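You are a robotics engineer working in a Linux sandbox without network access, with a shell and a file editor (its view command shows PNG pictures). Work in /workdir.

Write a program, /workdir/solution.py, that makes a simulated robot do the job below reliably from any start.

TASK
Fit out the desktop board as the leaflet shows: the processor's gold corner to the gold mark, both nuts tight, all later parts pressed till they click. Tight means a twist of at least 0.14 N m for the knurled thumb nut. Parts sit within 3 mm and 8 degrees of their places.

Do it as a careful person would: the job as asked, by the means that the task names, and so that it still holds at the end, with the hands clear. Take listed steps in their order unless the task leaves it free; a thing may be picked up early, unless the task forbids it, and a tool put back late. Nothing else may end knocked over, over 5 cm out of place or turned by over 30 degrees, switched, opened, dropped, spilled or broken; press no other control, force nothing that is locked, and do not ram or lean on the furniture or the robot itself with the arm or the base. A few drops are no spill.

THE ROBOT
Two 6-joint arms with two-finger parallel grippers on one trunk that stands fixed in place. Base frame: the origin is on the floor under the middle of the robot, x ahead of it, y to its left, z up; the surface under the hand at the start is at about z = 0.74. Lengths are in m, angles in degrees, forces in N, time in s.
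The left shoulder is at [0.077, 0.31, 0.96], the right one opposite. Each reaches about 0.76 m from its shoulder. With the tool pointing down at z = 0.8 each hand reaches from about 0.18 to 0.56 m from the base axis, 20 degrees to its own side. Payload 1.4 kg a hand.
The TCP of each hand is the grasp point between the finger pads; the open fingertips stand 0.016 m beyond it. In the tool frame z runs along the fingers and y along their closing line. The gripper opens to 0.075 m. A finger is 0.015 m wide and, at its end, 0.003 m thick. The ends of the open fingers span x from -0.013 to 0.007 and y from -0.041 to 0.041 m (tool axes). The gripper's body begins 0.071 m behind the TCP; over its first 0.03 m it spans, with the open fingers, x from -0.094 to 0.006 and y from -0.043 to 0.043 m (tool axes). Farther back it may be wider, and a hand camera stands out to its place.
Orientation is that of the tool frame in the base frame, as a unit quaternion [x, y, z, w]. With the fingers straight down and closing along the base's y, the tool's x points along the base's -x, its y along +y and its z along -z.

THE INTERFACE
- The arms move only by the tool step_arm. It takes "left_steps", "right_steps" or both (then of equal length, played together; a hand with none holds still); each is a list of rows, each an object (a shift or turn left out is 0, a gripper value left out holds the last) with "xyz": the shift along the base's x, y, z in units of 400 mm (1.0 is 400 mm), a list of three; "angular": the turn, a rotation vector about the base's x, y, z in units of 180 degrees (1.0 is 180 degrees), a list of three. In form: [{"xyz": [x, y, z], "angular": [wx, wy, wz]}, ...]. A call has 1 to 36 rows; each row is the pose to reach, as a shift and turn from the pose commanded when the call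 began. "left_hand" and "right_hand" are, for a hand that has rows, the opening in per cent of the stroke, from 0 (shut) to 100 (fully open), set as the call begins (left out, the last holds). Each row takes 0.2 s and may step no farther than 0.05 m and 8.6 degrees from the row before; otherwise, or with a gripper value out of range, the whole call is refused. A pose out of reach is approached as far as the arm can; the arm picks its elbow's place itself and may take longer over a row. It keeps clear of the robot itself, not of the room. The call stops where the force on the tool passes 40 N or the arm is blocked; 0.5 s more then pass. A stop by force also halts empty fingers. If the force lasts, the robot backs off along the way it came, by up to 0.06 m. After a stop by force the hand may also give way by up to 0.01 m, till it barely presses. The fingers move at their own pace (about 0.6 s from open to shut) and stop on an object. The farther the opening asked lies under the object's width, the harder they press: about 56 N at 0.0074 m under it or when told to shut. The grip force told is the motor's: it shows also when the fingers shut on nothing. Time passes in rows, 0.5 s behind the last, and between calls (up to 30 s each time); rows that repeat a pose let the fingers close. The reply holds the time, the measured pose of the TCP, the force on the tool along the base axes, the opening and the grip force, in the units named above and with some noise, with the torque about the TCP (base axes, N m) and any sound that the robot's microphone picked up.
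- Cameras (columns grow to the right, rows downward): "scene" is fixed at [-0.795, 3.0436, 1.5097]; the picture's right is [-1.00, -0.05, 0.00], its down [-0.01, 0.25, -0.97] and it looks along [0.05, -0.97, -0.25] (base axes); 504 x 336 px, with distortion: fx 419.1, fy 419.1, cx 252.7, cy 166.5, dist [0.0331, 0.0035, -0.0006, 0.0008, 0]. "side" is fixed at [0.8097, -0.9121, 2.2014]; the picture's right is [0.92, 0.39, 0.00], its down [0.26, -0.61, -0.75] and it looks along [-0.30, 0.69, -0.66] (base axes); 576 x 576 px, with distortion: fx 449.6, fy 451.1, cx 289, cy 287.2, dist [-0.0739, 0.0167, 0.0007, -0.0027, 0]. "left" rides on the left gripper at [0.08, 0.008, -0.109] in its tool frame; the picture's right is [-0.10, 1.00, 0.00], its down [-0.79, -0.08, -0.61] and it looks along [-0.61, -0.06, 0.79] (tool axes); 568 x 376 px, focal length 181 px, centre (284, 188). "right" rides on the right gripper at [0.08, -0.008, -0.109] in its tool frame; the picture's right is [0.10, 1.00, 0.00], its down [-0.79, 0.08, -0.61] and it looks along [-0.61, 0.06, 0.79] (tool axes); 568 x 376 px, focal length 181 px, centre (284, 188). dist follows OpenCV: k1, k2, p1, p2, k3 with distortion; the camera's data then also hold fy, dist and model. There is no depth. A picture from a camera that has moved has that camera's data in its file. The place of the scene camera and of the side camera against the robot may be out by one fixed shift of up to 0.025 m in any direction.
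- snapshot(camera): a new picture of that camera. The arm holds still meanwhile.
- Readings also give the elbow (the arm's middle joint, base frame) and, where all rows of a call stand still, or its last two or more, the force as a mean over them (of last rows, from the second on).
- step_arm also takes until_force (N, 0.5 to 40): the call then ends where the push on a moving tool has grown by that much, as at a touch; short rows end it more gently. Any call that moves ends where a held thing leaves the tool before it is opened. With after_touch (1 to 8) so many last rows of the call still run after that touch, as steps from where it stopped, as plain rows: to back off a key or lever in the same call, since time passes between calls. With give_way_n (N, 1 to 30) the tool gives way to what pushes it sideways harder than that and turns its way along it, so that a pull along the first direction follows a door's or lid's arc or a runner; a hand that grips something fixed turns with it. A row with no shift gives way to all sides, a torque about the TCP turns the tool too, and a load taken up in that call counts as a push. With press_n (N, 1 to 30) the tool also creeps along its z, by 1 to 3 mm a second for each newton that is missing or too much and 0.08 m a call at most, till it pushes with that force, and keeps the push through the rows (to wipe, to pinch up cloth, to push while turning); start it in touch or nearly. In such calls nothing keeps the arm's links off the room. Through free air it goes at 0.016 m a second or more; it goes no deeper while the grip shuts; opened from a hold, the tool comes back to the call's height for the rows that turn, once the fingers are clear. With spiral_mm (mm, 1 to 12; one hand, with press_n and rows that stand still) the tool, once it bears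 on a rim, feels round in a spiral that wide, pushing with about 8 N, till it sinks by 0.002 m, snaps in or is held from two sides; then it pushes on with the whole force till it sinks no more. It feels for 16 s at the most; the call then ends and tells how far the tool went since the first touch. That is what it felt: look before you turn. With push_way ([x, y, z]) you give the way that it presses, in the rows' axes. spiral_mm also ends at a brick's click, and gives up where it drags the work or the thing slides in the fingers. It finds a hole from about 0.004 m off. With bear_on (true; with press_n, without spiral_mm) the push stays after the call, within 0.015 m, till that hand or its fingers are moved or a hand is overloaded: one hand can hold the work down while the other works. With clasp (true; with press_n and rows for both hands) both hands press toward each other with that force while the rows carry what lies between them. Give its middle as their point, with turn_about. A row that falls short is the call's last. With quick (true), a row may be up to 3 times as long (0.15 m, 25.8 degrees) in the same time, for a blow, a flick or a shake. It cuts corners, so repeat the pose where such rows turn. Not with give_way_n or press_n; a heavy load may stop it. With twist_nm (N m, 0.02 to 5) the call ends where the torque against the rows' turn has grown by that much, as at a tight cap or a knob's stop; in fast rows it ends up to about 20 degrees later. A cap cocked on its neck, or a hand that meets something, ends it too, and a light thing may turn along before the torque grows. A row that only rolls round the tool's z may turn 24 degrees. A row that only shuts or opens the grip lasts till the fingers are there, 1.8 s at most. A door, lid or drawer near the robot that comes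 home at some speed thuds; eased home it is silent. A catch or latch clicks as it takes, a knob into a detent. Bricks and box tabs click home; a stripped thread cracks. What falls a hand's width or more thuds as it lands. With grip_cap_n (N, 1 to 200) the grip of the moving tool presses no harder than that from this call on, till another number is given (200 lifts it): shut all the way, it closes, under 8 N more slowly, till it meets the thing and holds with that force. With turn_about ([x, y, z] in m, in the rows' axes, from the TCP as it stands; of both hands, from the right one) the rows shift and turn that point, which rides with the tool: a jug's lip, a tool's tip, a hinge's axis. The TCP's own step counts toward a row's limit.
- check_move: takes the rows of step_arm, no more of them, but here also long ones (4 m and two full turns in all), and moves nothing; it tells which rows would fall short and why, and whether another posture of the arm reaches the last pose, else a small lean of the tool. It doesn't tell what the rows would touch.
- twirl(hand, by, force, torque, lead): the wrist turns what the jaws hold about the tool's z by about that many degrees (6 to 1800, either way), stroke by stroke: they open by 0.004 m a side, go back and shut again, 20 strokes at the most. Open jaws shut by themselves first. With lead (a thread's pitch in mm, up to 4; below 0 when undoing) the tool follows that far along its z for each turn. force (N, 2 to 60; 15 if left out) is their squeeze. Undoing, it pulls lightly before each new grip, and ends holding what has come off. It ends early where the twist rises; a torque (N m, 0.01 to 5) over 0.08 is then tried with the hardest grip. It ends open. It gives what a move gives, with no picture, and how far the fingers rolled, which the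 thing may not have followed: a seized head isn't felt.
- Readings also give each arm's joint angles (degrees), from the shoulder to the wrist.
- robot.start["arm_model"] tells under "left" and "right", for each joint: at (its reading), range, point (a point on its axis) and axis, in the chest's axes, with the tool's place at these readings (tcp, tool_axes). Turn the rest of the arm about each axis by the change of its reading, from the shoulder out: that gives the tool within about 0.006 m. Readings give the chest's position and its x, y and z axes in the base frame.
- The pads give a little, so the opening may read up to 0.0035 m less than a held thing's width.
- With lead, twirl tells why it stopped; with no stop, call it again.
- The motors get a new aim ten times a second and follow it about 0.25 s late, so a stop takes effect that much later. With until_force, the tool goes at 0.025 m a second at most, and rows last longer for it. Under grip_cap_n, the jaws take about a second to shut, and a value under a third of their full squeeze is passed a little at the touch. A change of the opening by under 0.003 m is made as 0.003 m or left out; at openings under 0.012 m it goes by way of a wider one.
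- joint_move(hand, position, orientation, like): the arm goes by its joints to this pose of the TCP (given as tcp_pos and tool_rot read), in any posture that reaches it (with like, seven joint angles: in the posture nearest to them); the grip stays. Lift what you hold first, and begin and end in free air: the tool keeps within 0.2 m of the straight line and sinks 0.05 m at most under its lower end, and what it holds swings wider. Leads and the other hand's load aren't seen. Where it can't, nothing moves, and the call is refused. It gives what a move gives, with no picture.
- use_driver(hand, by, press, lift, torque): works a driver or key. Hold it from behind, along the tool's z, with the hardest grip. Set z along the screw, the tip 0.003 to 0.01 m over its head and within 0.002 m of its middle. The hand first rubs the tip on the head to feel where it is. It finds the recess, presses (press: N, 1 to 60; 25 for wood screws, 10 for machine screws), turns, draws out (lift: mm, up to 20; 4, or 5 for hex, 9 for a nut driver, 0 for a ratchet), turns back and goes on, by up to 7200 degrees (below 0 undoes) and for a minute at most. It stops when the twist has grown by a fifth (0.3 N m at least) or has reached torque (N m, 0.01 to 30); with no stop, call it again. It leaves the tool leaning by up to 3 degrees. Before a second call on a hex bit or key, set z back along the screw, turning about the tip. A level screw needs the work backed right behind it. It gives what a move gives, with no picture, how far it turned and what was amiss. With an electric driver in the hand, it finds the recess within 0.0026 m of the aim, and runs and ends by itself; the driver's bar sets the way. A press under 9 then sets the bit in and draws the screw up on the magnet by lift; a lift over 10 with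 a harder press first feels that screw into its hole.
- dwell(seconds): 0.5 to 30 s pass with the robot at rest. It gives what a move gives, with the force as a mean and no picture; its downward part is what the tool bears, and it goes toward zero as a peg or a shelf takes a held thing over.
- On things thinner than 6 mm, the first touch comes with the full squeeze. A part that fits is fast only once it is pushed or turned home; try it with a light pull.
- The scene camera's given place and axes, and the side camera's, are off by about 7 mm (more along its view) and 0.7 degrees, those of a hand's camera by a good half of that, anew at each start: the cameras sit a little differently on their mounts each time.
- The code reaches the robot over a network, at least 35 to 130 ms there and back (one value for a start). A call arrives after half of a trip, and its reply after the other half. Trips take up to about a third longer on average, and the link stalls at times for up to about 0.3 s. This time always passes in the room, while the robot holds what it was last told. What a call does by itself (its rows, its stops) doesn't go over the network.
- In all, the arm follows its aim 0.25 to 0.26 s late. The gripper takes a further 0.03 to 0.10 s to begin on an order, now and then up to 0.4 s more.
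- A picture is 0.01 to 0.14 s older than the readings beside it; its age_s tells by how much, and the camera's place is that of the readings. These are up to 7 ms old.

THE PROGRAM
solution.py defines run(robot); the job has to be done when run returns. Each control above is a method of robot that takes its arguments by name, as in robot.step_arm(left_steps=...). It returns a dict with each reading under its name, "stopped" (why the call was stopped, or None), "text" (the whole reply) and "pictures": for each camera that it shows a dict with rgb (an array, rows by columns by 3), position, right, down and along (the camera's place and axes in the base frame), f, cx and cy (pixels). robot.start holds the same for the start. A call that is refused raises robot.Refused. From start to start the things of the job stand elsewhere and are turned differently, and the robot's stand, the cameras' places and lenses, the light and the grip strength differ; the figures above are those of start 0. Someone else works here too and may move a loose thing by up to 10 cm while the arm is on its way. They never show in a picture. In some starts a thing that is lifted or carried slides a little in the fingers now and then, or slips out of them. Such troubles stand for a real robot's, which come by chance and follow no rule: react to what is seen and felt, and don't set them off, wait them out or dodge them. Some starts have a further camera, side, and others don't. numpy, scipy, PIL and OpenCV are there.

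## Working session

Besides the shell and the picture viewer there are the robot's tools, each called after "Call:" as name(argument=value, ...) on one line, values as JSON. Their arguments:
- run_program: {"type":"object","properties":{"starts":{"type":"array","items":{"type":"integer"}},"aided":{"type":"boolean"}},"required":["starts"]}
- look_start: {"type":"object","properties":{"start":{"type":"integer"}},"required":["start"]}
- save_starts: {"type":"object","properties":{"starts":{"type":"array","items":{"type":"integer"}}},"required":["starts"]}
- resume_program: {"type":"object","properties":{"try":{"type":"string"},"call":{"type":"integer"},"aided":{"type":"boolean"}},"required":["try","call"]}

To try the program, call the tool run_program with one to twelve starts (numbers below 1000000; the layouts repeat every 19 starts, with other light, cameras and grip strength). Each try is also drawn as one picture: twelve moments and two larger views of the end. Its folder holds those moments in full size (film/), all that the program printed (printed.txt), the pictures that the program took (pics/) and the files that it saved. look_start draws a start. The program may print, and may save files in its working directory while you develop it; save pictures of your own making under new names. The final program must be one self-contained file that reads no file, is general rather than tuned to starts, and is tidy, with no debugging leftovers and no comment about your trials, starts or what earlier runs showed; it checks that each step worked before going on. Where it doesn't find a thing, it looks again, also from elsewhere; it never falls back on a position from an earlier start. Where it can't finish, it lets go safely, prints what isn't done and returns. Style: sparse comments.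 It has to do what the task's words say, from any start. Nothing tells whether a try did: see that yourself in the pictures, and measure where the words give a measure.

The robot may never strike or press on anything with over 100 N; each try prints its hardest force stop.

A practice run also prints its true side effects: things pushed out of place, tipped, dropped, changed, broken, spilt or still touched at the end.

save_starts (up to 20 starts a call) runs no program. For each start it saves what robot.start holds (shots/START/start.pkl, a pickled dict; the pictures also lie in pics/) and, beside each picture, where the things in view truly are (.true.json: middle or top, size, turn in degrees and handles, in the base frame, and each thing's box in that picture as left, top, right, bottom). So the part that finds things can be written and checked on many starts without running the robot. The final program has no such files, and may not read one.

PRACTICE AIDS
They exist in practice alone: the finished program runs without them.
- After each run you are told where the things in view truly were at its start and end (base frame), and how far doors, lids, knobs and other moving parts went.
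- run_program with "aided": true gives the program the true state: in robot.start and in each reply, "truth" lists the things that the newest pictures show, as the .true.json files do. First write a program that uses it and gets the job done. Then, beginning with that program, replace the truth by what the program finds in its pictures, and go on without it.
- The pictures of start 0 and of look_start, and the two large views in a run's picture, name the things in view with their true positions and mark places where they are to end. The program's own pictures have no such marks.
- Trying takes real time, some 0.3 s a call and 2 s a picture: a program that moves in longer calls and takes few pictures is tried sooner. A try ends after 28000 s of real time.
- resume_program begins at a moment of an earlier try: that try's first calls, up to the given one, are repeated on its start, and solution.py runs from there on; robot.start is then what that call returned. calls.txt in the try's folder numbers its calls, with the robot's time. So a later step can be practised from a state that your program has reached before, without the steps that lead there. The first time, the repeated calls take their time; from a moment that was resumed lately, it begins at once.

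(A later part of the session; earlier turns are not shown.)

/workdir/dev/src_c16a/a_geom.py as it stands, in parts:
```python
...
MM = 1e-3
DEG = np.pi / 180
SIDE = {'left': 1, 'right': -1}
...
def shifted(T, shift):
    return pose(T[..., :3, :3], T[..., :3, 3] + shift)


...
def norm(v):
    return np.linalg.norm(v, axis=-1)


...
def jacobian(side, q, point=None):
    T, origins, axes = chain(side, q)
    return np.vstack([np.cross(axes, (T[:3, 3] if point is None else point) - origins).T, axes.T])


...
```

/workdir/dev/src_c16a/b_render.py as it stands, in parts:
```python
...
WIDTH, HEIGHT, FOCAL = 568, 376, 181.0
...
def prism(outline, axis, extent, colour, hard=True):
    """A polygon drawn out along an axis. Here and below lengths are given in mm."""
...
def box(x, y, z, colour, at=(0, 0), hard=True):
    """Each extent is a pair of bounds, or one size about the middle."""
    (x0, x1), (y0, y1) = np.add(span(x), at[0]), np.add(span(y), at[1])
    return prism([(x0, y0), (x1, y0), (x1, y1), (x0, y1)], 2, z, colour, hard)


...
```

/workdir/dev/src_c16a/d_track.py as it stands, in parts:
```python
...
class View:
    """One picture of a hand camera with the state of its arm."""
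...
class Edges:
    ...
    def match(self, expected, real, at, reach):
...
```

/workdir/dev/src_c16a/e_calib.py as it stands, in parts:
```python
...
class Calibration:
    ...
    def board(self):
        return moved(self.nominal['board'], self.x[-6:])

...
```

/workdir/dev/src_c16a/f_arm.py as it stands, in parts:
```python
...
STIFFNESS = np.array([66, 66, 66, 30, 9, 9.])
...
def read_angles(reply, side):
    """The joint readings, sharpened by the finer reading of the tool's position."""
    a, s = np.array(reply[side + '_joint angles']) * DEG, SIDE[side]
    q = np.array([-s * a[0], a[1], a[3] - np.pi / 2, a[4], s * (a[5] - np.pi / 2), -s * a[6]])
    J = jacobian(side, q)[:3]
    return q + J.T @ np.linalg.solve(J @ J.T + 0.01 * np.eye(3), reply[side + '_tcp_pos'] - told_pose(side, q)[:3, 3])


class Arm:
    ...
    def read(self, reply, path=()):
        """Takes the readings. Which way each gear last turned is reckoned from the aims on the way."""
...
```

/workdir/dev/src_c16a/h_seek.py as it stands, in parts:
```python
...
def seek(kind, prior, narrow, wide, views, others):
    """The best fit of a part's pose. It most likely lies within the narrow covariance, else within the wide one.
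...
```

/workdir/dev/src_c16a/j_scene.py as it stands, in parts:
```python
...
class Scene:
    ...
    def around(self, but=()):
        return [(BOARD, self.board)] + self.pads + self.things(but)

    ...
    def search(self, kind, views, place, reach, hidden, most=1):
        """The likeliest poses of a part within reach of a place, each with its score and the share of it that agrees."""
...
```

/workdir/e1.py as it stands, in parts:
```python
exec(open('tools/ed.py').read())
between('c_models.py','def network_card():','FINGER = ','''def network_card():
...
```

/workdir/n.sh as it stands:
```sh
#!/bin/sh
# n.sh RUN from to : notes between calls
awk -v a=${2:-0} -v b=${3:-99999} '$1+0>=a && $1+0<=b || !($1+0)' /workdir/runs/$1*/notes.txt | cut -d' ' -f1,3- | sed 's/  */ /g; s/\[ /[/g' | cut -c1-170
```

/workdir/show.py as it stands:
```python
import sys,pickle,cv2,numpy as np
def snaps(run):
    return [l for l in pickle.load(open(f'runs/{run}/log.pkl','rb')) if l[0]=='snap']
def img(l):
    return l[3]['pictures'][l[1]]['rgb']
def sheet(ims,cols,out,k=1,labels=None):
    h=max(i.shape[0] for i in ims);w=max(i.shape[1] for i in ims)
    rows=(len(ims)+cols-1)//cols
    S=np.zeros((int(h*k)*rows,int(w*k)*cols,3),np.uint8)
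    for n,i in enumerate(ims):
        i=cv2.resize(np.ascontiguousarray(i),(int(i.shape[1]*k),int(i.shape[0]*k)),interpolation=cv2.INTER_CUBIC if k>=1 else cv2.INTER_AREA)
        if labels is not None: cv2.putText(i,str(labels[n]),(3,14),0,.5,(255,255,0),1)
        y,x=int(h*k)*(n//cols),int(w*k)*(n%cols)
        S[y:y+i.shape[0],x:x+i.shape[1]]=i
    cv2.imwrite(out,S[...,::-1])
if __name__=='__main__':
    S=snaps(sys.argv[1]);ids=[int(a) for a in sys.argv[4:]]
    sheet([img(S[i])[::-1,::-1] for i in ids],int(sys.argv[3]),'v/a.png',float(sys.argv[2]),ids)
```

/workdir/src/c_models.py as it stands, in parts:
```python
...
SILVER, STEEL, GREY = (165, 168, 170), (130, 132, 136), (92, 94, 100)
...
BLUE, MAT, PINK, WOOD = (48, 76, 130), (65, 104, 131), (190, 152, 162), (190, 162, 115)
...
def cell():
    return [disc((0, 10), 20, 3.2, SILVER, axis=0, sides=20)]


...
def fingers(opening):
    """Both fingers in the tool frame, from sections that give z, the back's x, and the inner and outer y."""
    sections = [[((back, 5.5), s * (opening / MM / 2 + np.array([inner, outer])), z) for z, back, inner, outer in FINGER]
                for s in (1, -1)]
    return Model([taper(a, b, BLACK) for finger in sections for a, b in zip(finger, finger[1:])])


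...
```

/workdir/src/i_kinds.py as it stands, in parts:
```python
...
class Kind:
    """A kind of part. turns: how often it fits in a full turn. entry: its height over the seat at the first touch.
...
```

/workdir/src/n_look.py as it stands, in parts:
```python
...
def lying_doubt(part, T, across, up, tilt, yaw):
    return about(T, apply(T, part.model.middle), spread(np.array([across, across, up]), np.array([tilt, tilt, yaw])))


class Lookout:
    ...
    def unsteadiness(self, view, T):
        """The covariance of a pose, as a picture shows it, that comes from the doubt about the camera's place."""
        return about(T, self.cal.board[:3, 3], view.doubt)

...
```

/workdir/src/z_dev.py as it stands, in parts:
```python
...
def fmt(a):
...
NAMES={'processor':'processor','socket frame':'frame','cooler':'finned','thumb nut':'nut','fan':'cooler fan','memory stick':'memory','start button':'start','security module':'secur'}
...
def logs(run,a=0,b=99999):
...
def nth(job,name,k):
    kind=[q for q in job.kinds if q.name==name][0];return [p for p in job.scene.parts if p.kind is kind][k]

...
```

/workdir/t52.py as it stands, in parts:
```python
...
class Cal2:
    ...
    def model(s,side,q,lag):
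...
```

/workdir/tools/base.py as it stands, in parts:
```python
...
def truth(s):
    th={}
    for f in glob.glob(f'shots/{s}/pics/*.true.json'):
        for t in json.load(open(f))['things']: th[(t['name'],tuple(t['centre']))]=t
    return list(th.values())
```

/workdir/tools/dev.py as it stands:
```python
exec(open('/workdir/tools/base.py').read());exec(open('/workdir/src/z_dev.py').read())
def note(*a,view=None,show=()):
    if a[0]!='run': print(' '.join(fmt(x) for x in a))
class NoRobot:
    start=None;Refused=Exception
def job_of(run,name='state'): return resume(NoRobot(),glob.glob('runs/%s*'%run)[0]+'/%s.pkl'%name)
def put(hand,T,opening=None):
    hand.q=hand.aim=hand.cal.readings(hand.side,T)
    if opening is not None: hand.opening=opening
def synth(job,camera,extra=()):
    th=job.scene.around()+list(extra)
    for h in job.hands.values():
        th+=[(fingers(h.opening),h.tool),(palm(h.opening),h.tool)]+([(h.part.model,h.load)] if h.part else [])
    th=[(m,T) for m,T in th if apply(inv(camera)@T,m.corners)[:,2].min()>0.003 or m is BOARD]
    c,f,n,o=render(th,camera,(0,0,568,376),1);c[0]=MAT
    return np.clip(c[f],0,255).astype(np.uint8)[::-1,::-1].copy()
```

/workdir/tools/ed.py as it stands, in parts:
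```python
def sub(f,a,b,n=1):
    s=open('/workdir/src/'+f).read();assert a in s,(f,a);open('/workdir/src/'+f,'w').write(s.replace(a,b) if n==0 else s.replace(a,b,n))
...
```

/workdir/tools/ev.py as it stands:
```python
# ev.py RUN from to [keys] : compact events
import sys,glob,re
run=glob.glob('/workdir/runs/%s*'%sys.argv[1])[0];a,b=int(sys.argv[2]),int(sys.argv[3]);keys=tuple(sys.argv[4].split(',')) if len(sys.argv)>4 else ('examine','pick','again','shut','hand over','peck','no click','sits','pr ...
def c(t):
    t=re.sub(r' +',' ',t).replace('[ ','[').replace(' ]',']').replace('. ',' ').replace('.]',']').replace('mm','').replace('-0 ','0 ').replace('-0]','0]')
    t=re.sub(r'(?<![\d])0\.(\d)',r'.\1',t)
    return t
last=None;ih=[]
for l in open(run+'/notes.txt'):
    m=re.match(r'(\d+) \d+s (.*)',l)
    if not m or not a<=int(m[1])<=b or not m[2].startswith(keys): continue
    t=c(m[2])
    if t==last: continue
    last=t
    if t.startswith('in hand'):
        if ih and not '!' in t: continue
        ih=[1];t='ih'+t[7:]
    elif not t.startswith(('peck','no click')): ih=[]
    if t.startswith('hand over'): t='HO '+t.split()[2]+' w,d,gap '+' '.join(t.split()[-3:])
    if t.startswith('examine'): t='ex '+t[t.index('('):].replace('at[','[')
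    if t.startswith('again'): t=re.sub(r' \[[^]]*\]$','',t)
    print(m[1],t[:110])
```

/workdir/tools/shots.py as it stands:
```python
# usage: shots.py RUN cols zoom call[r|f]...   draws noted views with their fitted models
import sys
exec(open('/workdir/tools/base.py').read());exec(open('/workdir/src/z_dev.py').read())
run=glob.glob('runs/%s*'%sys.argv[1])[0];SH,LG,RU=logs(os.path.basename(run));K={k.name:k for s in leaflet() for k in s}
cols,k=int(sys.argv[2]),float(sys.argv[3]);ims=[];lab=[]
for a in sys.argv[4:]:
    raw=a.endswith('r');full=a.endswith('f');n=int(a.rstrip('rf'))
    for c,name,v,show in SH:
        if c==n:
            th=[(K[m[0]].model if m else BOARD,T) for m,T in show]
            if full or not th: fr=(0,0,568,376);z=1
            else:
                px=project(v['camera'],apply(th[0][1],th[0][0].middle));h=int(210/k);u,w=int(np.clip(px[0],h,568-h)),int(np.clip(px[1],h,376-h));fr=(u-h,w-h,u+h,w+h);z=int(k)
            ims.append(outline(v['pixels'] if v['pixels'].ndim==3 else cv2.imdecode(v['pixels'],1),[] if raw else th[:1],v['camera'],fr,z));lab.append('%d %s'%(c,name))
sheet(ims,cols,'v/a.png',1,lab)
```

View /workdir/v/a.png

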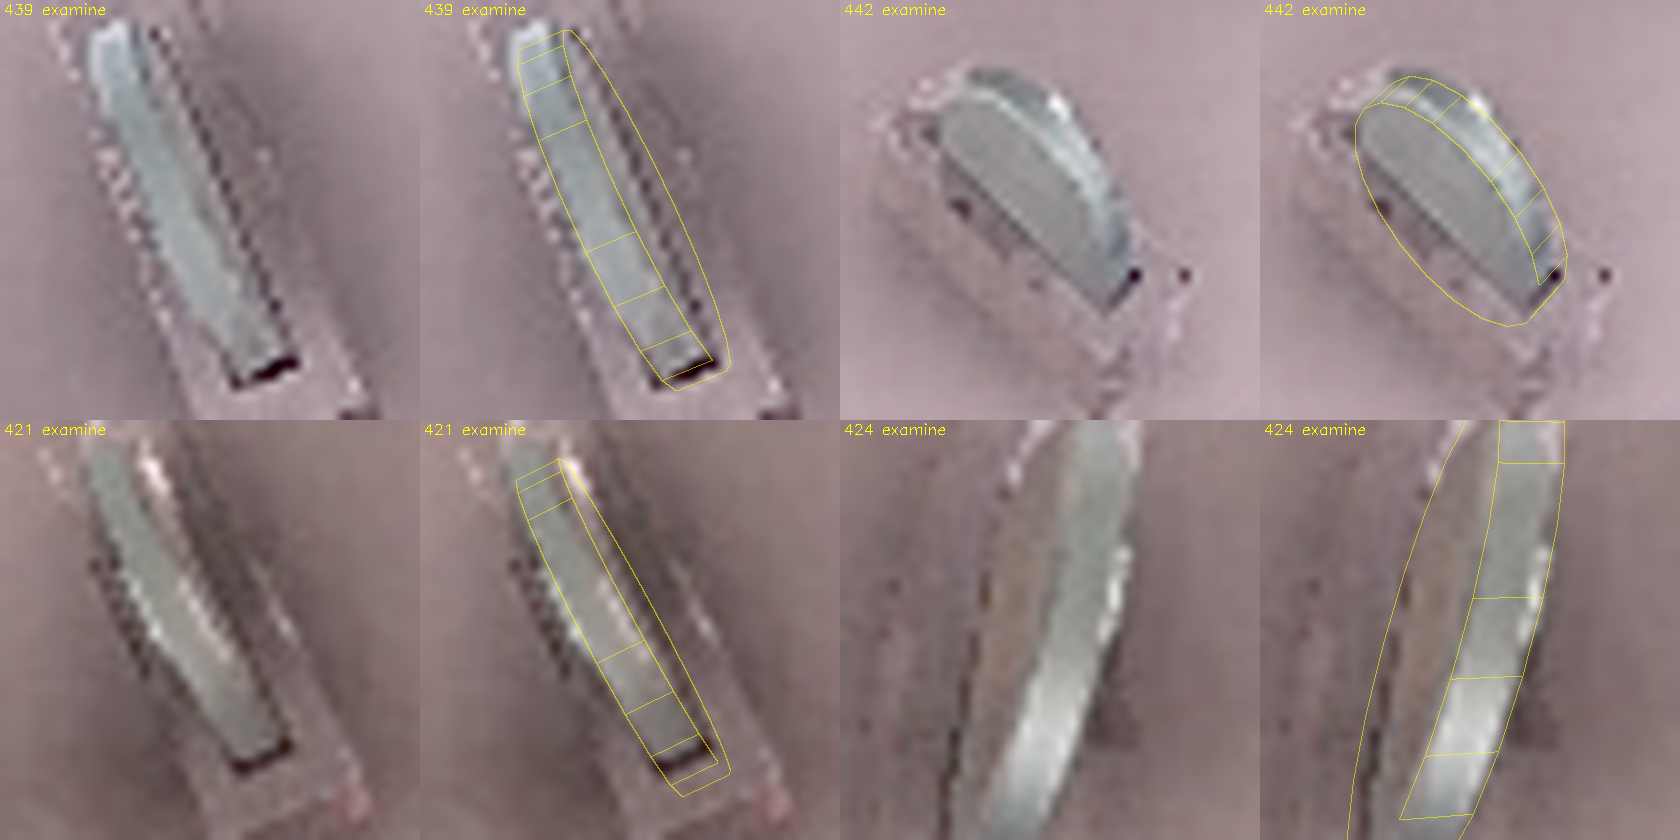

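```bash
cd /workdir; cat tools/redo.py | cut -c1-240; sed -n 1,131p src/b_render.py | grep -n -A9 -E "^def (prism|disc|box|likeness|tones)" | cut -c1-170 | head -70; grep -n -A12 "^def likeness\|^def tones" src/h_find.py | cut -c1-170 | head -30
```

```text
# re-calibrate the survey dataset with the present sources -> data/sN.pkl = (cal, views)
exec(open('/workdir/tools/ds.py').read())
os.makedirs('data',exist_ok=True)
for s in range(19):
    L,V=survey(s);old=L.cal;cal=Calibration({k:nominal_mount(k) for k in SIDE});cal.fingers=old.fingers;rel={}
    for side in SIDE:
        for q,t,seen,noise in old.sightings[side]:
            cal.sightings[side].append((q,cal.terms(side,q,np.diag(t[:,12:18])),seen,noise));rel[tuple(q)]=seen
    cal.solve(6)
    for v in V:
        cal.predict(v)
        if tuple(v.q) in rel: v.camera=cal.board@inv(rel[tuple(v.q)]);v.tool=v.camera@inv(cal.mount(v.side))
    pickle.dump((cal,V),open('data/s%d.pkl'%s,'wb'));print(s,cal.board[:3,3]*1e3,rotvec(cal.board[:3,:3])/DEG)
15:def prism(outline, axis, extent, colour, hard=True):
16-    """A polygon drawn out along an axis. Here and below lengths are given in mm."""
17-    outline = np.array(outline, float) * MM
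18-    i, j = (axis + 1) % 3, (axis + 2) % 3
19-    edges = np.roll(outline, -1, 0) - outline
20-    out = np.c_[edges[:, 1], -edges[:, 0]] / norm(edges)[:, None]
21-    out *= np.sign(out[0] @ (outline[0] - outline.mean(0)))
22-    low, high = sorted(np.array(span(extent)) * MM)
23-    normals, corners = np.zeros((len(out) + 2, 3)), np.zeros((2 * len(out), 3))
24-    normals[:-2, [i, j]], normals[-2:, axis] = out, (-1, 1)
--
42:def box(x, y, z, colour, at=(0, 0), hard=True):
43-    """Each extent is a pair of bounds, or one size about the middle."""
44-    (x0, x1), (y0, y1) = np.add(span(x), at[0]), np.add(span(y), at[1])
45-    return prism([(x0, y0), (x1, y0), (x1, y1), (x0, y1)], 2, z, colour, hard)
46-
47-
48:def disc(at, diameter, extent, colour, axis=2, hard=True, sides=12):
49-    angles = (np.arange(sides) + 0.5) * 2 * np.pi / sides
50-    outline = np.add(at, 1.015 * diameter / 2 * np.c_[np.cos(angles), np.sin(angles)])
51-    return prism(outline, axis, extent, colour, hard)
52-
53-
54-class Model:
55-    def __init__(self, solids):
56-        self.solids = solids
57-        self.normals = np.vstack([s.normals for s in solids])
5:def tones(rgb):
6-    """Brightness and two colour differences, all logarithmic."""
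7-    return np.log(np.asarray(rgb, np.float32) + 12) @ np.float32([[1 / 3, 1, 0], [1 / 3, -1, -1], [1 / 3, 0, 1]])
8-
9-
10:def likeness(seen, colour, light=0.3, gloss=0.25, noise=0.05):
11-    """The log-likelihood of tones for a surface of this colour."""
12-    tone = tones(colour)
13-    chroma = norm(tone[1:])
14-    sd = np.array([light, noise + gloss * chroma, noise + 0.05 * chroma])
15-    whiten = (rx(np.arctan2(tone[2], tone[1])) / sd).astype(np.float32)
16-    miss = (seen - tone) @ whiten
17-    return -0.5 * np.einsum('...i,...i', miss, miss)
18-
19-
20-def outline_mask(camera, bodies, margin=0):
21-    """The pixels that convex bodies cover, each given by its corners."""
22-    mask = np.zeros((HEIGHT, WIDTH), np.uint8)
```

```bash
cd /workdir; cp -r src dev/src_c17a; cat >> tools/dev.py <<'E'
def view_of(d):
    v=View.__new__(View);v.__dict__.update(d);v.pixels=cv2.imdecode(d['pixels'],1);v.blocked=np.zeros((HEIGHT,WIDTH),np.uint8)
    v.hand=[(fingers(v.opening),v.tool),(fingers(v.other[1]),v.other[0])];return v
E
cat > t99.py <<'E'
exec(open('/workdir/tools/dev.py').read())
def note(*a,**k): pass
a=np.radians(np.linspace(-23.6,203.6,13))
def half(col): return [prism(np.c_[10.1*np.cos(a),10+10.1*np.sin(a)],0,3.2,col)]
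mk=lambda s: Kind('clock cell',s,[(0,0,0)],2,7.5,'up |')
V={'nest':mk(cell()+[box(12,24,(0,6),PINK)]),'half':mk(half(SILVER)),'halfg':mk(half((150,162,162))),'full':mk(cell())}
R={k:[] for k in V};rng=np.random.default_rng(0)
for run in sorted(glob.glob('runs/041_*')):
    run=run[5:];job=job_of(run,'after_long_heat_sink1');part=nth(job,'clock cell',0);around=job.scene.around([part])
    S=[s for s in logs(run)[0] if s[1] in('examine','again') and s[3] and s[3][0][0] and s[3][0][0][0]=='clock cell' and norm(s[3][0][1][:3,3]-part.T[:3,3])<.009][:5]
    for c,name,d,show in S:
        v=view_of(d);T=part.T
        doubts=[lying_doubt(part,T,*x)+job.unsteadiness(v,T) for x in((3,0.7,0.5,1.5),(7,1,2,3))]
        for k,kind in V.items():
            f=seek(kind,T,*doubts,[v],lambda v:v.hand+around)
            T2=shifted(T,np.array([.025,.0,0]));g=seek(kind,T2,*doubts,[v],lambda v:v.hand+around)
            R[k].append((f.look,f.share,f.sure,*(f.T[:3,3]-T[:3,3])*1e3,g.look,g.share,g.sure))
for k,r in R.items():
    r=np.array(r,float);print(k,len(r),'mean',r.mean(0),'sd',r.std(0)[3:6],'low',np.percentile(r[:,0]+r[:,1]/2,[0,10,25]),'false',np.percentile(r[:,6]+r[:,7]/2,[75,90,100]))
E
time python3 t99.py
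```

```text
Traceback (most recent call last):
  File "/workdir/t99.py", line 6, in <module>
    V={'nest':mk(cell()+[box(12,24,(0,6),PINK)]),'half':mk(half(SILVER)),'halfg':mk(half((150,162,162))),'full':mk(cell())}
                                                        ~~^^^^^^^^^^^^^^
  File "/workdir/t99.py", line 5, in <lambda>
    mk=lambda s: Kind('clock cell',s,[(0,0,0)],2,7.5,'up |')
                 ~~~~^^^^^^^^^^^^^^^^^^^^^^^^^^^^^^^^^^^^^^^
  File "src/i_kinds.py", line 33, in __init__
    self.broad = np.ptp(self.model.corners[self.model.corners[:, 2] < 0.001], axis=0)[:2].min() > 0.0138
                 ~~~~~~^^^^^^^^^^^^^^^^^^^^^^^^^^^^^^^^^^^^^^^^^^^^^^^^^^^^^^^^^^^^^^
ValueError: zero-size array to reduction operation maximum which has no identity

real	0m0.862s
user	0m0.801s
sys	0m0.238s
```

```bash
cd /workdir; python3 - <<'E'
exec(open('tools/ed.py').read())
sub('i_kinds.py',"self.model.corners[:, 2] < 0.001]","self.model.corners[:, 2] < self.model.low[2] + MM]")
E
time python3 t99.py
```

```text
nest 53 mean [ 0.45  0.54  0.25  1.45 -3.01  0.42  0.43  0.58  0.09] sd [2.84 1.89 0.54] low [0.32 0.62 0.67] false [0.78 0.82 0.93]
half 53 mean [ 0.69  0.69  0.91  1.89 -3.43  0.13  0.56  0.68  0.66] sd [2.89 1.82 0.38] low [0.45 0.79 0.92] false [1.06 1.16 1.31]
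halfg 53 mean [ 0.65  0.69  0.83  1.89 -3.39  0.17  0.54  0.67  0.58] sd [2.91 1.77 0.39] low [0.46 0.8  0.85] false [1.04 1.13 1.29]
full 53 mean [ 0.65  0.69  0.81  1.87 -3.47  0.12  0.54  0.67  0.68] sd [2.98 1.59 0.43] low [0.44 0.72 0.84] false [1.03 1.1  1.29]
real	0m34.778s
user	0m34.465s
sys	0m0.324s
```

```bash
cd /workdir; cat tools/base.py | cut -c1-200 | tail -22; cat > t100.py <<'E'
exec(open('/workdir/tools/dev.py').read())
def note(*a,**k): pass
import collections
O=collections.defaultdict(list)
for run in sorted(glob.glob('runs/041_*')):
    run=run[5:];job=job_of(run,'after_survey');th={}
    L=logs(run,0,400)[1]
    for n,name,kw,r in L:
        t=r.get('truth') or []
        for x in (t['things'] if isinstance(t,dict) else t): th.setdefault(x['name'],x)
    for p in job.scene.parts:
        if p.state=='home':
            c=[x for x in th.values() if NAMES.get(p.kind.name,p.kind.name) in x['name']]
            if c: x=min(c,key=lambda x:norm(p.middle-x['centre']));O[p.kind.name].append((x['centre']-p.middle)*1e3)
for k,v in O.items(): print(k,np.median(v,0).round(1),np.std(v,0).round(1))
E
python3 t100.py
```

```text
        o[e]=(o[e]*.45+np.array(col)*.55).astype(np.uint8)
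    return o[::-1,::-1]
sys.modules['sol']=sys.modules['__main__']
def mmdeg(d): return np.r_[d[:3]*1e3,d[3:]/DEG]
def data(s):
    cal,V=pickle.load(open('data/s%d.pkl'%s,'rb'))
    for v in V:
        v.blocked=outline_mask(v.camera,bodies_of([(palm(v.opening),v.tool)]),3);v.hand=[(fingers(v.opening),v.tool)];v.backdrop=None
        balance(v,np.ones(3),cal.board)
    return cal,V
def mosaic(cal,V,x,y,z,pitch=.001,power=6):
    g=np.stack(np.meshgrid(np.arange(x[1],x[0],-pitch),np.arange(y[1],y[0],-pitch),indexing='ij'),-1);p=apply(cal.board,np.c_[g.reshape(-1,2),np.full(g[...,0].size,z)]).reshape(g.shape[:2]+(3,));tot=0
    for v in V:
        px=project(v.camera,p);d=p-v.camera[:3,3];ok=(d@v.camera[:3,2]>.01)&(px>0).all(-1)&(px<(567,375)).all(-1)&(sample(v.blocked|outline_mask(v.camera,bodies_of(v.hand),2),px)==0)
        w=(ok*(-d[...,2]/norm(d)**2/5)**power)[...,None];tot=tot+w*sample(v.pixels/v.gain,px);wt=wt+w
    return np.clip(tot/wt,0,255).astype(np.uint8)
import json
def truth(s):
    th={}
    for f in glob.glob(f'shots/{s}/pics/*.true.json'):
        for t in json.load(open(f))['things']: th[(t['name'],tuple(t['centre']))]=t
    return list(th.values())
processor [ 0.6  1.4 -2.2] [1.9 1.4 1.7]
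socket frame [ 0.8  1.5 -1.8] [1.9 1.4 1.6]
clock cell [ 2.4 -2.8 -0.4] [0.8 0.9 0.8]
stick drive [ 1.4  1.1 -1.4] [1.7 1.6 1.7]
drive heat sink [ 0.9  1.7 -2.2] [2.  1.5 1.7]
memory stick [-0.2 22.5 -0.3] [ 1.4 23.3  0.8]
video card [-0.4  0.3 -0.3] [0.9 1.1 0.8]
```

```bash
cd /workdir; cat > t101.py <<'E'
exec(open('/workdir/tools/dev.py').read())
import collections
O=collections.defaultdict(list)
for s in range(19):
    for t in truth(s): O[t['name']].append((t['centre'][2]*1e3,*np.array(t['size'])*1e3))
for k,v in O.items(): print(k[:30],len(v),np.median(v,0),np.std(v,0)[0].round(1))
for run in sorted(glob.glob('runs/041_*')):
    job=job_of(run[5:],'after_survey');print(run[-2:],[round(T[2,3]*1e3,1) for _,T in job.scene.pads],round(job.scene.board[2,3]*1e3,1),end='; ')
E
python3 t101.py 2>&1 | sed 's/np.float64//g' | cut -c1-700; grep -n -A22 "^def best_place" src/h_find.py
```

```text
desktop processor 19 [756.  40.  40.   7.] 0.0
socket frame 19 [757.  58.  74.   8.] 0.0
finned cooler 19 [757. 132.  62.  34.] 0.0
knurled thumb nut 38 [752.  20.  20.  24.] 0.0
cooler fan 19 [747.  58.  58.  15.] 0.0
red memory stick 38 [763.   7. 133.  34.] 0.0
stick drive 19 [755.  80.  22.   4.] 0.0
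drive heat sink 19 [758.  80.  22.  11.] 0.0
long heat sink 38 [747.  56.  14.  24.] 1.5
square heat sink 18 [752.  36.  36.  15.] 2.0
twin fan video card 19 [781. 147.  17.  70.] 0.0
fast network card 19 [748.  69.  16.  54.] 2.5
wireless module 15 [747.  30.   9.  32.] 2.5
security module 1 [746.  18.   8.  24.] 0.0
clock cell 4 [755.  19.   3.  19.] 0.0
57 [(740.3), (740.3)] 755.7; 58 [(739.5), (738.7)] 754.5; 59 [(740.5), (741.9)] 756.0; 60 [(740.2), (742.0)] 755.5; 64 [(740.9), (741.6)] 755.2; 65 [(738.7), (741.3)] 753.8; 66 [(739.8), (740.1)] 755.4; 67 [(740.5), (742.0)] 755.2; 69 [(739.1), (739.8)] 754.8; 70 [(740.4), (742.2)] 755.6; 71 [(741.4), (743.8)] 755.0; 73 [(738.6), (745.0)] 754.2; 
198:def best_place(chart, votes, yaws, boxes):
199-    """The pose at which rectangles, each with its x and y bounds and a weight, cover the most votes."""
200-    half, found = int(norm(abs(np.array([b[:2] for b in boxes])).max(2)).max() / chart.PITCH) + 2, []
201-    for yaw in yaws:
202-        kernel = np.zeros((2 * half + 1,) * 2, np.float32)
203-        for (a, b), (c, d), weight in boxes:
204-            corners = np.array([(a, c), (b, c), (b, d), (a, d)]) @ rz(yaw)[1::-1, :2].T / chart.PITCH + half
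205-            cv2.fillConvexPoly(kernel, np.round(corners * 16).astype(np.int32), weight, shift=4)
206-        _, best, _, at = cv2.minMaxLoc(cv2.filter2D(np.float32(votes), -1, kernel, borderType=cv2.BORDER_CONSTANT))
207-        found.append((best / abs(kernel).sum(), pose(rz(yaw), np.r_[chart.points[at[::-1]][:2], TABLE_Z])))
208-    return max(found, key=lambda f: f[0])[1]
```

```bash
cd /workdir; for s in 57 58 70; do echo == $s; a=$(grep "===== square" runs/041_start$s/notes.txt | head -1 | cut -d' ' -f1); python3 tools/ev.py 041_start$s $a $((a+130)) 'pick,shut,hand over,peck,no click,sits,pressed,STUCK,!!,SLIP,lay' | uniq -f1 | head -19; done
```

```text
== 57
109 sits .92/.91/.9 [.2 -.2 -.7 -.1 .7 -.5] E(-1 0 1 t1/0)
113 pick square heat sink left at[720 304 755] z[.63 -.08 -.77] y[.13 .99 .01] 36.0 52.0 17.8
127 shut 35.2 [36] 56
131 HO left w,d,gap 36.0 22.0 [2.2]
138 shut 35.2 [36] 56
144 HO right w,d,gap 36.0 18.0 [8.2]
148 shut 34.8 [36] 56
170 !! stopped in row 10 (left hand): the force on the tool passed its limit at 40 N (the readings are from after 
179 peck -6.1 [-5.7 -1.1 -7.7 1.2 1.3 -.1] -5.8 E(0 -3 -9 t2/1)
183 !! stopped (left hand): the arm was blocked
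185 !! stopped in row 4 (left hand): the arm was blocked
190 no click None [-.1 -5.1 1.8 0 -1.2 -.2] 5.7 E(3 -6 0 t1/0)
208 peck -1.5 [-1 -4.5 -4 -.4 .4 -.4] .3 E(-2 -5 -3 t1/1)
214 !! stopped in row 6 (left hand): the arm was blocked
219 no click None [.1 -.3 1.2 -.1 -.3 0] 3.1 E(-1 0 2 t0/0)
223 sits .86/.93/1.0 [.3 -.3 1.2 .2 -.8 .1] E(-1 -1 2 t1/0)
236 !! stopped in row 6 (left hand): the arm was blocked (hand on something outside)
== 58
89 sits .87/.86/1.0 [0 .2 -.2 -1.2 .8 -1.3] E(0 0 1 t1/0)
92 pick square heat sink left at[573 316 765] z[.08 .65 -.76] y[-.99 .11 -.01] 36.0 52.0 14.4
107 shut 35.2 [36] 57
134 peck 3.0 [5.1 2.2 .8 -.5 -3.7 -.5] 6.4 E(-1 -1 -2 t4/0)
136 !! stopped in row 5 (left hand): the arm was blocked
141 !! stopped in row 8 (left hand): the arm was blocked
148 no click None [35.2 -6.3 11.5 -1.5 -9.3 2.2] 13.7 E(-1 -1 6 t9/9)
182 peck 5.1 [2.4 -5.8 -1.3 -.1 .1 -.3] 6.9 E(0 0 -4 t0/1)
183 !! stopped in row 5 (left hand): the arm was blocked
186 !! stopped in row 8 (left hand): the arm was blocked
198 no click None [37.4 -33.7 12.8 -7.1 -11.7 -.4] 18.1 E(-1 -4 5 t14/12)
== 70
96 sits .74/.90/1.0 [.1 .5 .6 -.2 -1.3 .4] E(0 1 3 t1/0)
99 pick square heat sink left at[558 347 762] z[.09 -.56 -.83] y[-.98 -.19 .02] 36.0 52.0 22.2
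105 shut 35.1 [36] 54
109 HO left w,d,gap 36.0 16.0 [2.9]
119 shut 34.8 [36] 55
135 peck -2.9 [-4.7 6.2 .1 1.6 -3.2 1.6] -2.8 E(-5 6 0 t4/5)
148 peck -2.8 [-5.4 6.1 .3 1 -1.4 2] -2.8 E(-5 6 0 t2/4)
155 HO right w,d,gap 36.0 16.0 [9.2]
159 shut 35.1 [36] 55
186 peck 7.3 [1.3 -10.4 7.5 -1.5 -.7 -3.2] 2.7 E(1 -1 -2 t2/5)
193 HO left w,d,gap 36.0 16.0 [7.3]
200 shut 34.8 [36] 55
223 peck -4.8 [-2.8 4.2 .3 1.6 -1.4 -.6] .8 E(0 2 -2 t2/2)
```

```bash
cd /workdir; ./n.sh 041_start58 109 149 | cut -c1-170 | uniq | tail -32; python3 tools/shots.py 041_start58 4 2 133f 134f 147f 148f
```

```text
119 board 0.30 132 [2.7 -0.9 3.3 -0.3 -0.6 -0.1]
120 board 0.80 349 [0.8 -0.4 -0.1 -0. 0.1 -0.1]
120 in hand 0.48/0.53/1.0 [-0.6 0. -0.4 -0.1 -0.3 0.2]
120 line up [3. 0.7]mm 5.4mm
121 line up [-0.1 -0.9]mm 4.5mm
122 board 0.39 168 [1.6 -0.5 2.6 0.3 -0.1 -0.1]
123 board 0.80 347 [0.8 -0.4 -0.1 0. 0. -0.2]
123 in hand 0.51/0.61/0.8! [2.8 0.5 1.3 -1.7 -1.4 2.3]
123 line up [-0. -1.1]mm 3.8mm
124 line up [-0.6 0.1]mm 3.8mm
125 board 0.33 145 [2.3 -0.9 3.2 -0.2 -0.4 -0.1]
126 board 0.78 341 [0.7 -0.6 -0. -0.1 0.1 -0.1]
126 in hand 0.34/0.54/0.8 [1.4 0.2 -2.5 -0.4 -0.4 -0.4]
126 line up [-3.5 0.4]mm 4.4mm
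127 line up [-0.9 1.3]mm 4.6mm
128 board 0.25 110 [1.3 -0.4 1.4 0.2 -0.2 0. ]
129 board 0.79 342 [0.6 -0.3 0.2 0. 0.1 -0.1]
129 in hand 0.37/0.62/0.9 [2.6 0.3 -0.6 -0.5 -1.4 1.3]
129 line up [0.3 0.9]mm 2.5mm
133 board 0.60 262 [-2. -0.8 1.4 -0.2 0.7 -0.5]
134 board 0.80 348 [0.8 -0.4 -0.3 0. 0. -0.1]
134 in hand 0.60/0.75/0.6 [0.3 -0.2 1. 0.8 -4. -0.2]
134 peck 3.0mm [5.1 2.2 0.8 -0.5 -3.7 -0.5] 6.4mm E(-1 -1 -2 t4/0)
135 push 16 [-7.3 4.2 20.9] 0
136 !! stopped in row 5 (left hand): the arm was blocked
140 push 22 [-12. 9.5 8.4] 0
141 !! stopped in row 8 (left hand): the arm was blocked
145 push 28 [-13.5 9. 10.6] 0
147 board 0.16 70 [-0.4 -0.4 -0.1 -0. 0.2 -0.3]
148 board 0.82 355 [0.4 -0.2 0.1 0.1 0.1 -0.1]
148 in hand 0.35/0.48/1.0 [-0.3 0.2 -1. 0. -0.2 0.4]
148 no click None [35.2 -6.3 11.5 -1.5 -9.3 2.2] 13.7mm E(-1 -1 6 t9/9)
```

View /workdir/v/a.png

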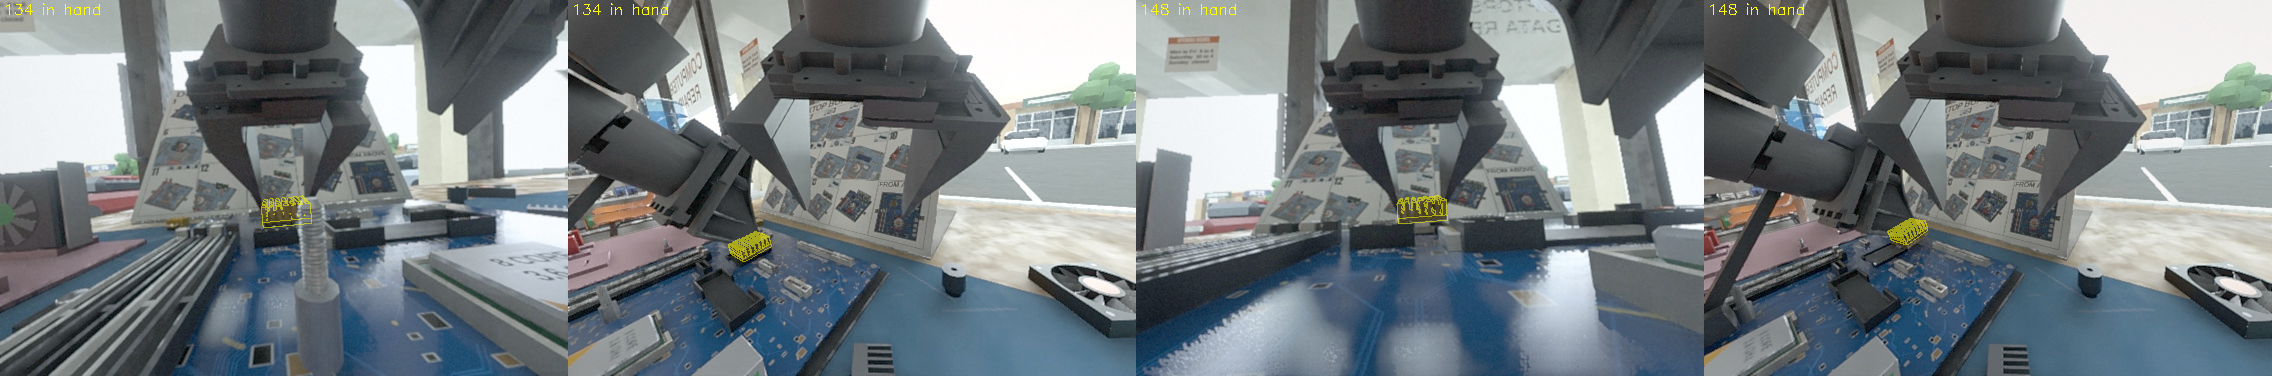

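```bash
cd /workdir; sed -n 135,137p runs/041_start58/calls.txt | cut -c1-600; cat > t102.py <<'E'
exec(open('/workdir/tools/dev.py').read())
rows=[]
for run in sorted(glob.glob('runs/041_*'))+sorted(glob.glob('runs/039_*')):
    L={n:(name,kw,r) for n,name,kw,r in logs(run[5:])[1]}
    for l in open(run+'/notes.txt'):
        m=re.match(r'(\d+) \d+s push (\d+)',l)
        if not m or m[2]=='16': continue
        n=int(m[1])
        while n in L and (L[n][0]!='step_arm' or 'press_n' in L[n][1]): n-=1
        if n not in L: continue
        r=L[n][2];side=max(SIDE,key=lambda s:abs(r[s+'_ft_force'][2])) if not r['stopped'] else ('left' if '(left' in r['text'] else 'right' if '(right' in r['text'] else 'left')
        q=read_angles(r,side);J=jacobian(side,q)[:3];u=J.T@-Z/STIFFNESS;own=min(int(m[2]),10*DEG/abs(u).max())
        row=re.search(r'in row (\d+)',r['text'])
        rows.append((bool(r['stopped']) and 'blocked' in r['text'],own,*(u*own/DEG)[1:5],norm(J@u*own)*1e3,abs((u*own)[1:4].sum())/DEG,int(row[1]) if row else 0))
rows=np.array(rows,float)
for b in (0,1): x=rows[rows[:,0]==b];print(b,len(x));print(np.percentile(abs(x[:,1:]),[0,10,50,90,100],axis=0).round(1))
E
python3 t102.py
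```

```text
135 296.2 s step_arm
136 298.3 s step_arm
137 299.0 s joint_move
0 207
[[ 10.9   5.    2.5   0.    0.   63.2   8.1   0. ]
 [ 18.    7.4   4.    0.2   0.1  83.8  10.9   0. ]
 [ 22.    9.9   5.3   1.6   2.6 129.8  16.6   0. ]
 [ 24.1  10.    5.9   3.6  10.  160.3  19.4   0. ]
 [ 28.   10.    6.4   5.9  10.  173.8  21.    8. ]]
1 9
[[ 17.6   9.5   4.6   0.4   2.1 115.   13.8   4. ]
 [ 17.7   9.9   5.4   2.3   2.1 145.7  17.5   4.8]
 [ 18.3  10.    6.    4.5   5.2 177.4  20.5   8. ]
 [ 20.1  10.    6.    4.9   5.6 183.4  20.9   9. ]
 [ 22.   10.    6.1   5.1   5.7 186.7  21.2   9. ]]
```

```bash
cd /workdir; ./n.sh 041_start57 150 180 | cut -c1-130 | uniq | tail -17; ./n.sh 041_start70 121 136 | cut -c1-130 | uniq | tail -14; python3 tools/shots.py 041_start57 2 2 179f; cp v/a.png v/b.png;  python3 tools/shots.py 041_start70 2 2 135f; python3 -c "
import cv2,numpy as np
a=cv2.imread('v/a.png');b=cv2.imread('v/b.png');cv2.imwrite('v/a.png',np.vstack([b,a]))"
```

```text
166 board 0.76 329 [0.3 0.9 0.1 0.1 -0.3 -0.1]
166 in hand 0.74/0.86/1.0 [-0.4 -0.1 -0.9 0.6 0.6 -0.4]
166 line up [-5.3 6.3]mm 6.6mm
167 line up [-10.1 5.2]mm 8.3mm
168 line up [-2.6 1.6]mm 0.3mm
169 line up [-7.2 3.8]mm -0.6mm
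170 !! stopped in row 10 (left hand): the force on the tool passed its limit at 40 N (the readings are from after the stop)
172 line up [-1.9 -0.6]mm 6.2mm
173 board 0.37 160 [1.5 -3.6 2.6 -0.3 -0.3 -0.3]
174 board 0.78 339 [0.5 0.8 0.5 0.1 -0.3 -0.1]
174 in hand 0.54/0.82/1.0 [-1. -0.1 -1.3 0.6 0.4 -0.2]
174 line up [4.3 -5.6]mm 7.7mm
178 board 0.39 168 [-3.1 -0. -5.9 0.2 0.5 -0.2]
179 board 0.78 337 [0.8 0.6 0.3 0.1 -0.3 -0.2]
179 in hand 0.55/0.79/0.8 [-0.6 0.1 -2.3 0.3 0.7 -0. ]
179 peck -6.1mm [-5.7 -1.1 -7.7 1.2 1.3 -0.1] -5.8mm E(-0 -3 -9 t2/1)
180 push 16 [1.5 -1.6 20.3] 0
123 next [1.79] 1.79 False
124 watch at[665 111 885] z[0.59 -0.7 -0.4 ] y[0.79 0.61 0.11]
126 board 0.58 252 [-0.3 1. 1. 0.5 -0.1 -0.1]
127 board 0.74 321 [4.3 4. -1.9 0.4 -0.2 0.7]
127 in hand 0.61/0.79/1.0 [1.2 0.1 -2.8 0.1 0.4 -0.9]
128 line up [0.5 0.9]mm 2.5mm
129 board 0.57 247 [-0.5 1.3 1. 0.4 -0.1 0.1]
130 board 0.72 312 [4.2 3.6 -2. 0.4 -0.2 0.8]
130 in hand 0.56/0.70/0.9! [2.5 -0.1 -2.8 1.3 3.3 -2.5]
130 line up [0.3 0.4]mm 1.5mm
134 board 0.54 236 [2. -2.1 -0.9 -0.5 0.2 -0.3]
135 board 0.67 290 [4.7 3.7 -1.8 0.3 -0.2 0.7]
135 in hand 0.41/0.72/0.7 [-2.1 0.3 -1.2 -1.3 -2.6 0.1]
135 peck -2.9mm [-4.7 6.2 0.1 1.6 -3.2 1.6] -2.8mm E(-5 6 -0 t4/5)
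```

View /workdir/v/a.png

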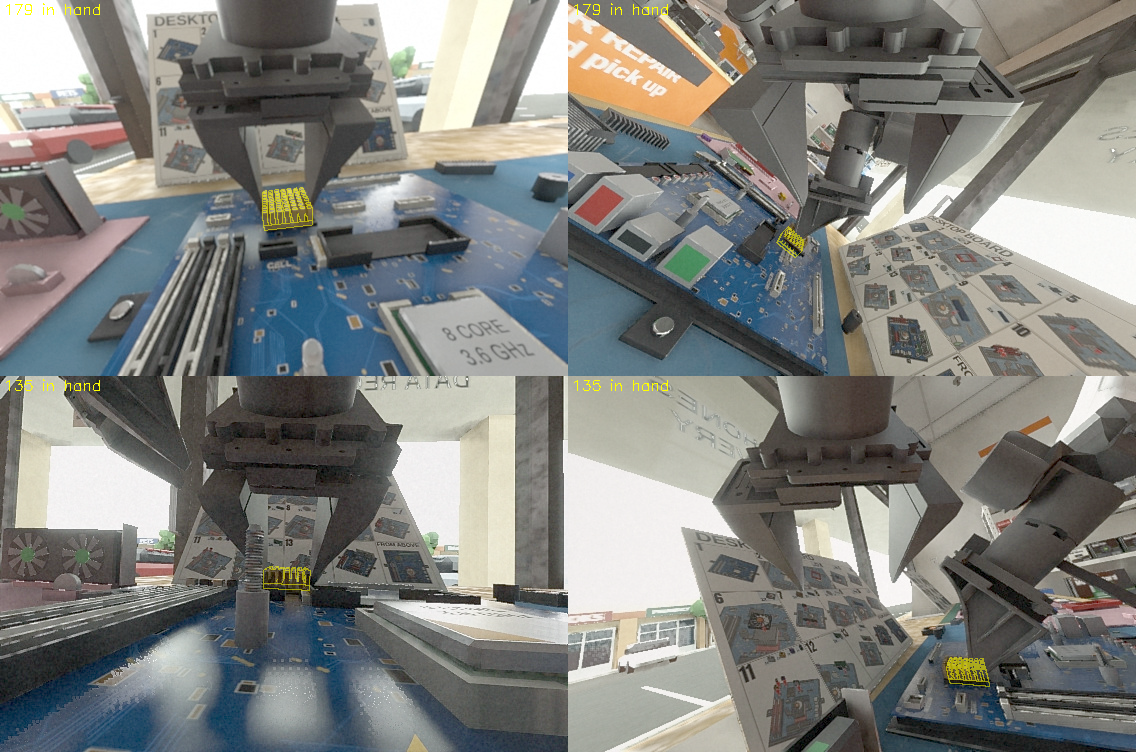

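```bash
cd /workdir; cat > t103.py <<'E'
exec(open('/workdir/tools/dev.py').read())
S,L,R=logs(sys.argv[1]);a,b=int(sys.argv[2]),int(sys.argv[3])
for side,want,q,sg,aim,name,n in R:
    if a<=n<=b: print(n,side[0],(want/DEG).round(0),'miss',((q-want)/DEG).round(1),fmt(sg),[r[side+'_ft_force'] for m,_,_,r in L if m==n][0])
E
python3 t103.py 041_start57 155 176; sed -n 60,160p src/a_geom.py | cut -c1-170
```

```text
157 l [-25.  75. -62.  46.   9. -22.] miss [-0.4 -0.1  1.  -1.  -0.1 -0.2] ++-+-- [9.5, -6.0, 3.4]
158 l [-25.  75. -62.  46.   9. -22.] miss [-0.   1.  -1.5  0.9  0.2  0.5] ++-+-- [6.6, -3.7, 3.5]
161 l [-25.  73. -56.  43.  10. -22.] miss [0.2 0.2 0.2 0.5 0.3 0.3] +++--- [7.8, -4.2, 3.7]
162 l [-25.  73. -56.  43.  10. -22.] miss [ 0.2 -1.   2.6 -0.9  0.1  0.2] +++--- [-3.5, 0.8, 2.6]
163 l [-25.  73. -56.  43.  10. -22.] miss [ 0.1 -0.4  1.5 -0.4 -0.  -0.2] +++--- [-13.4, 6.2, 0.2]
164 l [-25.  73. -56.  43.  10. -22.] miss [ 0.2  0.5 -1.7  1.1 -0.2 -0.1] +++--- [0.6, -0.8, 1.7]
167 l [-25.  77. -65.  47.  10. -22.] miss [ 0.  -3.8  6.3 -1.2  0.1 -0.1] +-++-+ [-12.6, 5.6, -0.8]
168 l [-25.  77. -65.  47.  10. -22.] miss [-0.1 -0.9  2.6 -0.8  0.4 -0.5] +-++-+ [4.3, -2.4, 0.0]
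169 l [-25.  77. -65.  47.  10. -22.] miss [-0.1 -1.7  3.9 -0.4  0.4 -0.2] +-++-+ [-6.6, 1.3, 0.2]
172 l [-25.  77. -65.  47.  10. -22.] miss [-0.4 -2.3  4.3 -2.3  1.  -0.6] +-++-+ [-10.2, 4.7, -1.4]
def rotmat(w):
    return Rotation.from_rotvec(w).as_matrix()


def moved(T, step):
    """T shifted by step[:3] and turned by step[3:] about its own origin, in the outer axes."""
    return pose(rotmat(step[3:]) @ T[:3, :3], T[:3, 3] + step[:3])


def shifted(T, shift):
    return pose(T[..., :3, :3], T[..., :3, 3] + shift)


def difference(A, B):
    """The step for which moved(B, step) is A."""
    return np.r_[A[:3, 3] - B[:3, 3], rotvec(A[:3, :3] @ B[:3, :3].T)]


def norm(v):
    return np.linalg.norm(v, axis=-1)


def spread(shift, angle):
    """A diagonal pose covariance from standard deviations in mm and degrees."""
    return np.diag(np.r_[np.ones(3) * shift * MM, np.ones(3) * angle * DEG] ** 2)


# ---------------------------------------------------------------- arm kinematics

TOOL = np.array([[0., 0, 1], [0, 1, 0], [-1, 0, 0]])
AXES = (2, 1, 1, 1, 2, 0)
LINKS = np.array([(0.02, 0, 0), (0, 0, 0.264), (0.245, 0, 0.06), (0.074, 0, 0), (0, 0, 0), (0.1663, 0, -0.044)])
LOW = np.array([-140, -88, -60, -88, -88, -118]) * DEG
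HIGH = np.array([140, 118, 66, 88, 88, 118]) * DEG
RAKE = ry(-0.95 * DEG)


def shoulder(side):
    return np.array([0.06, 0.3 * SIDE[side], 0.96])


def chain(side, q):
    """Tool pose, joint origins and joint axes, for one set of joint angles or an array of them."""
    p, R, origins, axes = shoulder(side) + 0 * q[..., :3], RAKE, [], []
    for j in range(6):
        R = R @ turn(AXES[j], q[..., j])
        origins.append(p)
        axes.append(R[..., AXES[j]])
        p = p + R @ LINKS[j]
    return pose(R @ TOOL, p), np.stack(origins, -2), np.stack(axes, -2)


def fk(side, q):
    return chain(side, q)[0]


def told_pose(side, q):
    """The tool's pose as the robot reckons it, which leaves out the rake of the arm's base."""
    T = fk(side, q)
    return pose(RAKE.T @ T[..., :3, :3], shoulder(side) + (T[..., :3, 3] - shoulder(side)) @ RAKE)


def jacobian(side, q, point=None):
    T, origins, axes = chain(side, q)
    return np.vstack([np.cross(axes, (T[:3, 3] if point is None else point) - origins).T, axes.T])


def ik(side, T, error=np.zeros(6)):
    """Joint angles, and how far their readings are from the nearest limit, which is negative out of reach."""
    R = RAKE.T @ T[..., :3, :3] @ TOOL.T
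    w = (T[..., :3, 3] - shoulder(side)) @ RAKE - R @ LINKS[5]
    base = np.arctan2(w[..., 1], w[..., 0])
    R = rz(-base) @ R
    pitch = np.arctan2(-R[..., 2, 0], R[..., 0, 0])
    x = np.hypot(w[..., 0], w[..., 1]) - LINKS[0, 0] - LINKS[3, 0] * np.cos(pitch)
    z = w[..., 2] + LINKS[3, 0] * np.sin(pitch)
    a, b = norm(LINKS[1]), norm(LINKS[2])
    cosine = (x * x + z * z - a * a - b * b) / (2 * a * b)
    bend = np.arccos(np.clip(cosine, -1, 1))
    upper = np.arctan2(x, z) - np.arctan2(b * np.sin(bend), a + b * np.cos(bend))
    straight = np.arctan2(LINKS[2, 0], LINKS[2, 2])
    elbow = bend - straight
    q = np.stack([base, upper, elbow, pitch - upper - elbow, np.arcsin(np.clip(R[..., 1, 0], -1, 1)),
                  np.arctan2(-R[..., 1, 2], R[..., 1, 1])], -1)
    room = np.minimum(q - error - LOW, HIGH + error - q)
    room[..., 2] = np.minimum(np.cos(LOW[2] + error[2] + straight) - cosine, HIGH[2] + error[2] - elbow)
    return q, room.min(-1)


def pointing(yaw=0.0, tilt=0.0, roll=0.0):
    """Tool axes: fingers down, leaned by tilt toward the heading yaw, and rolled."""
    return rz(yaw) @ ry(-tilt) @ np.diag([-1., 1, -1]) @ rz(roll)


def weight_torque(side, q):
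    T, origins, axes = chain(side, q)
    centres = np.array([origins[1:3].mean(0), origins[2:4].mean(0), 0.3 * origins[3] + 0.7 * origins[4],
                        apply(T, np.array([-0.044, 0, -0.15])), apply(T, np.array([-0.035, 0, -0.09]))])
    weights = -9.81 * np.array([1.4, 1.0, 0.45, 0.4, 0.65])[:, None] * Z
    return np.array([axes[j] @ np.cross(centres - origins[j], weights)[max(0, j - 1):].sum(0) for j in range(6)])
```

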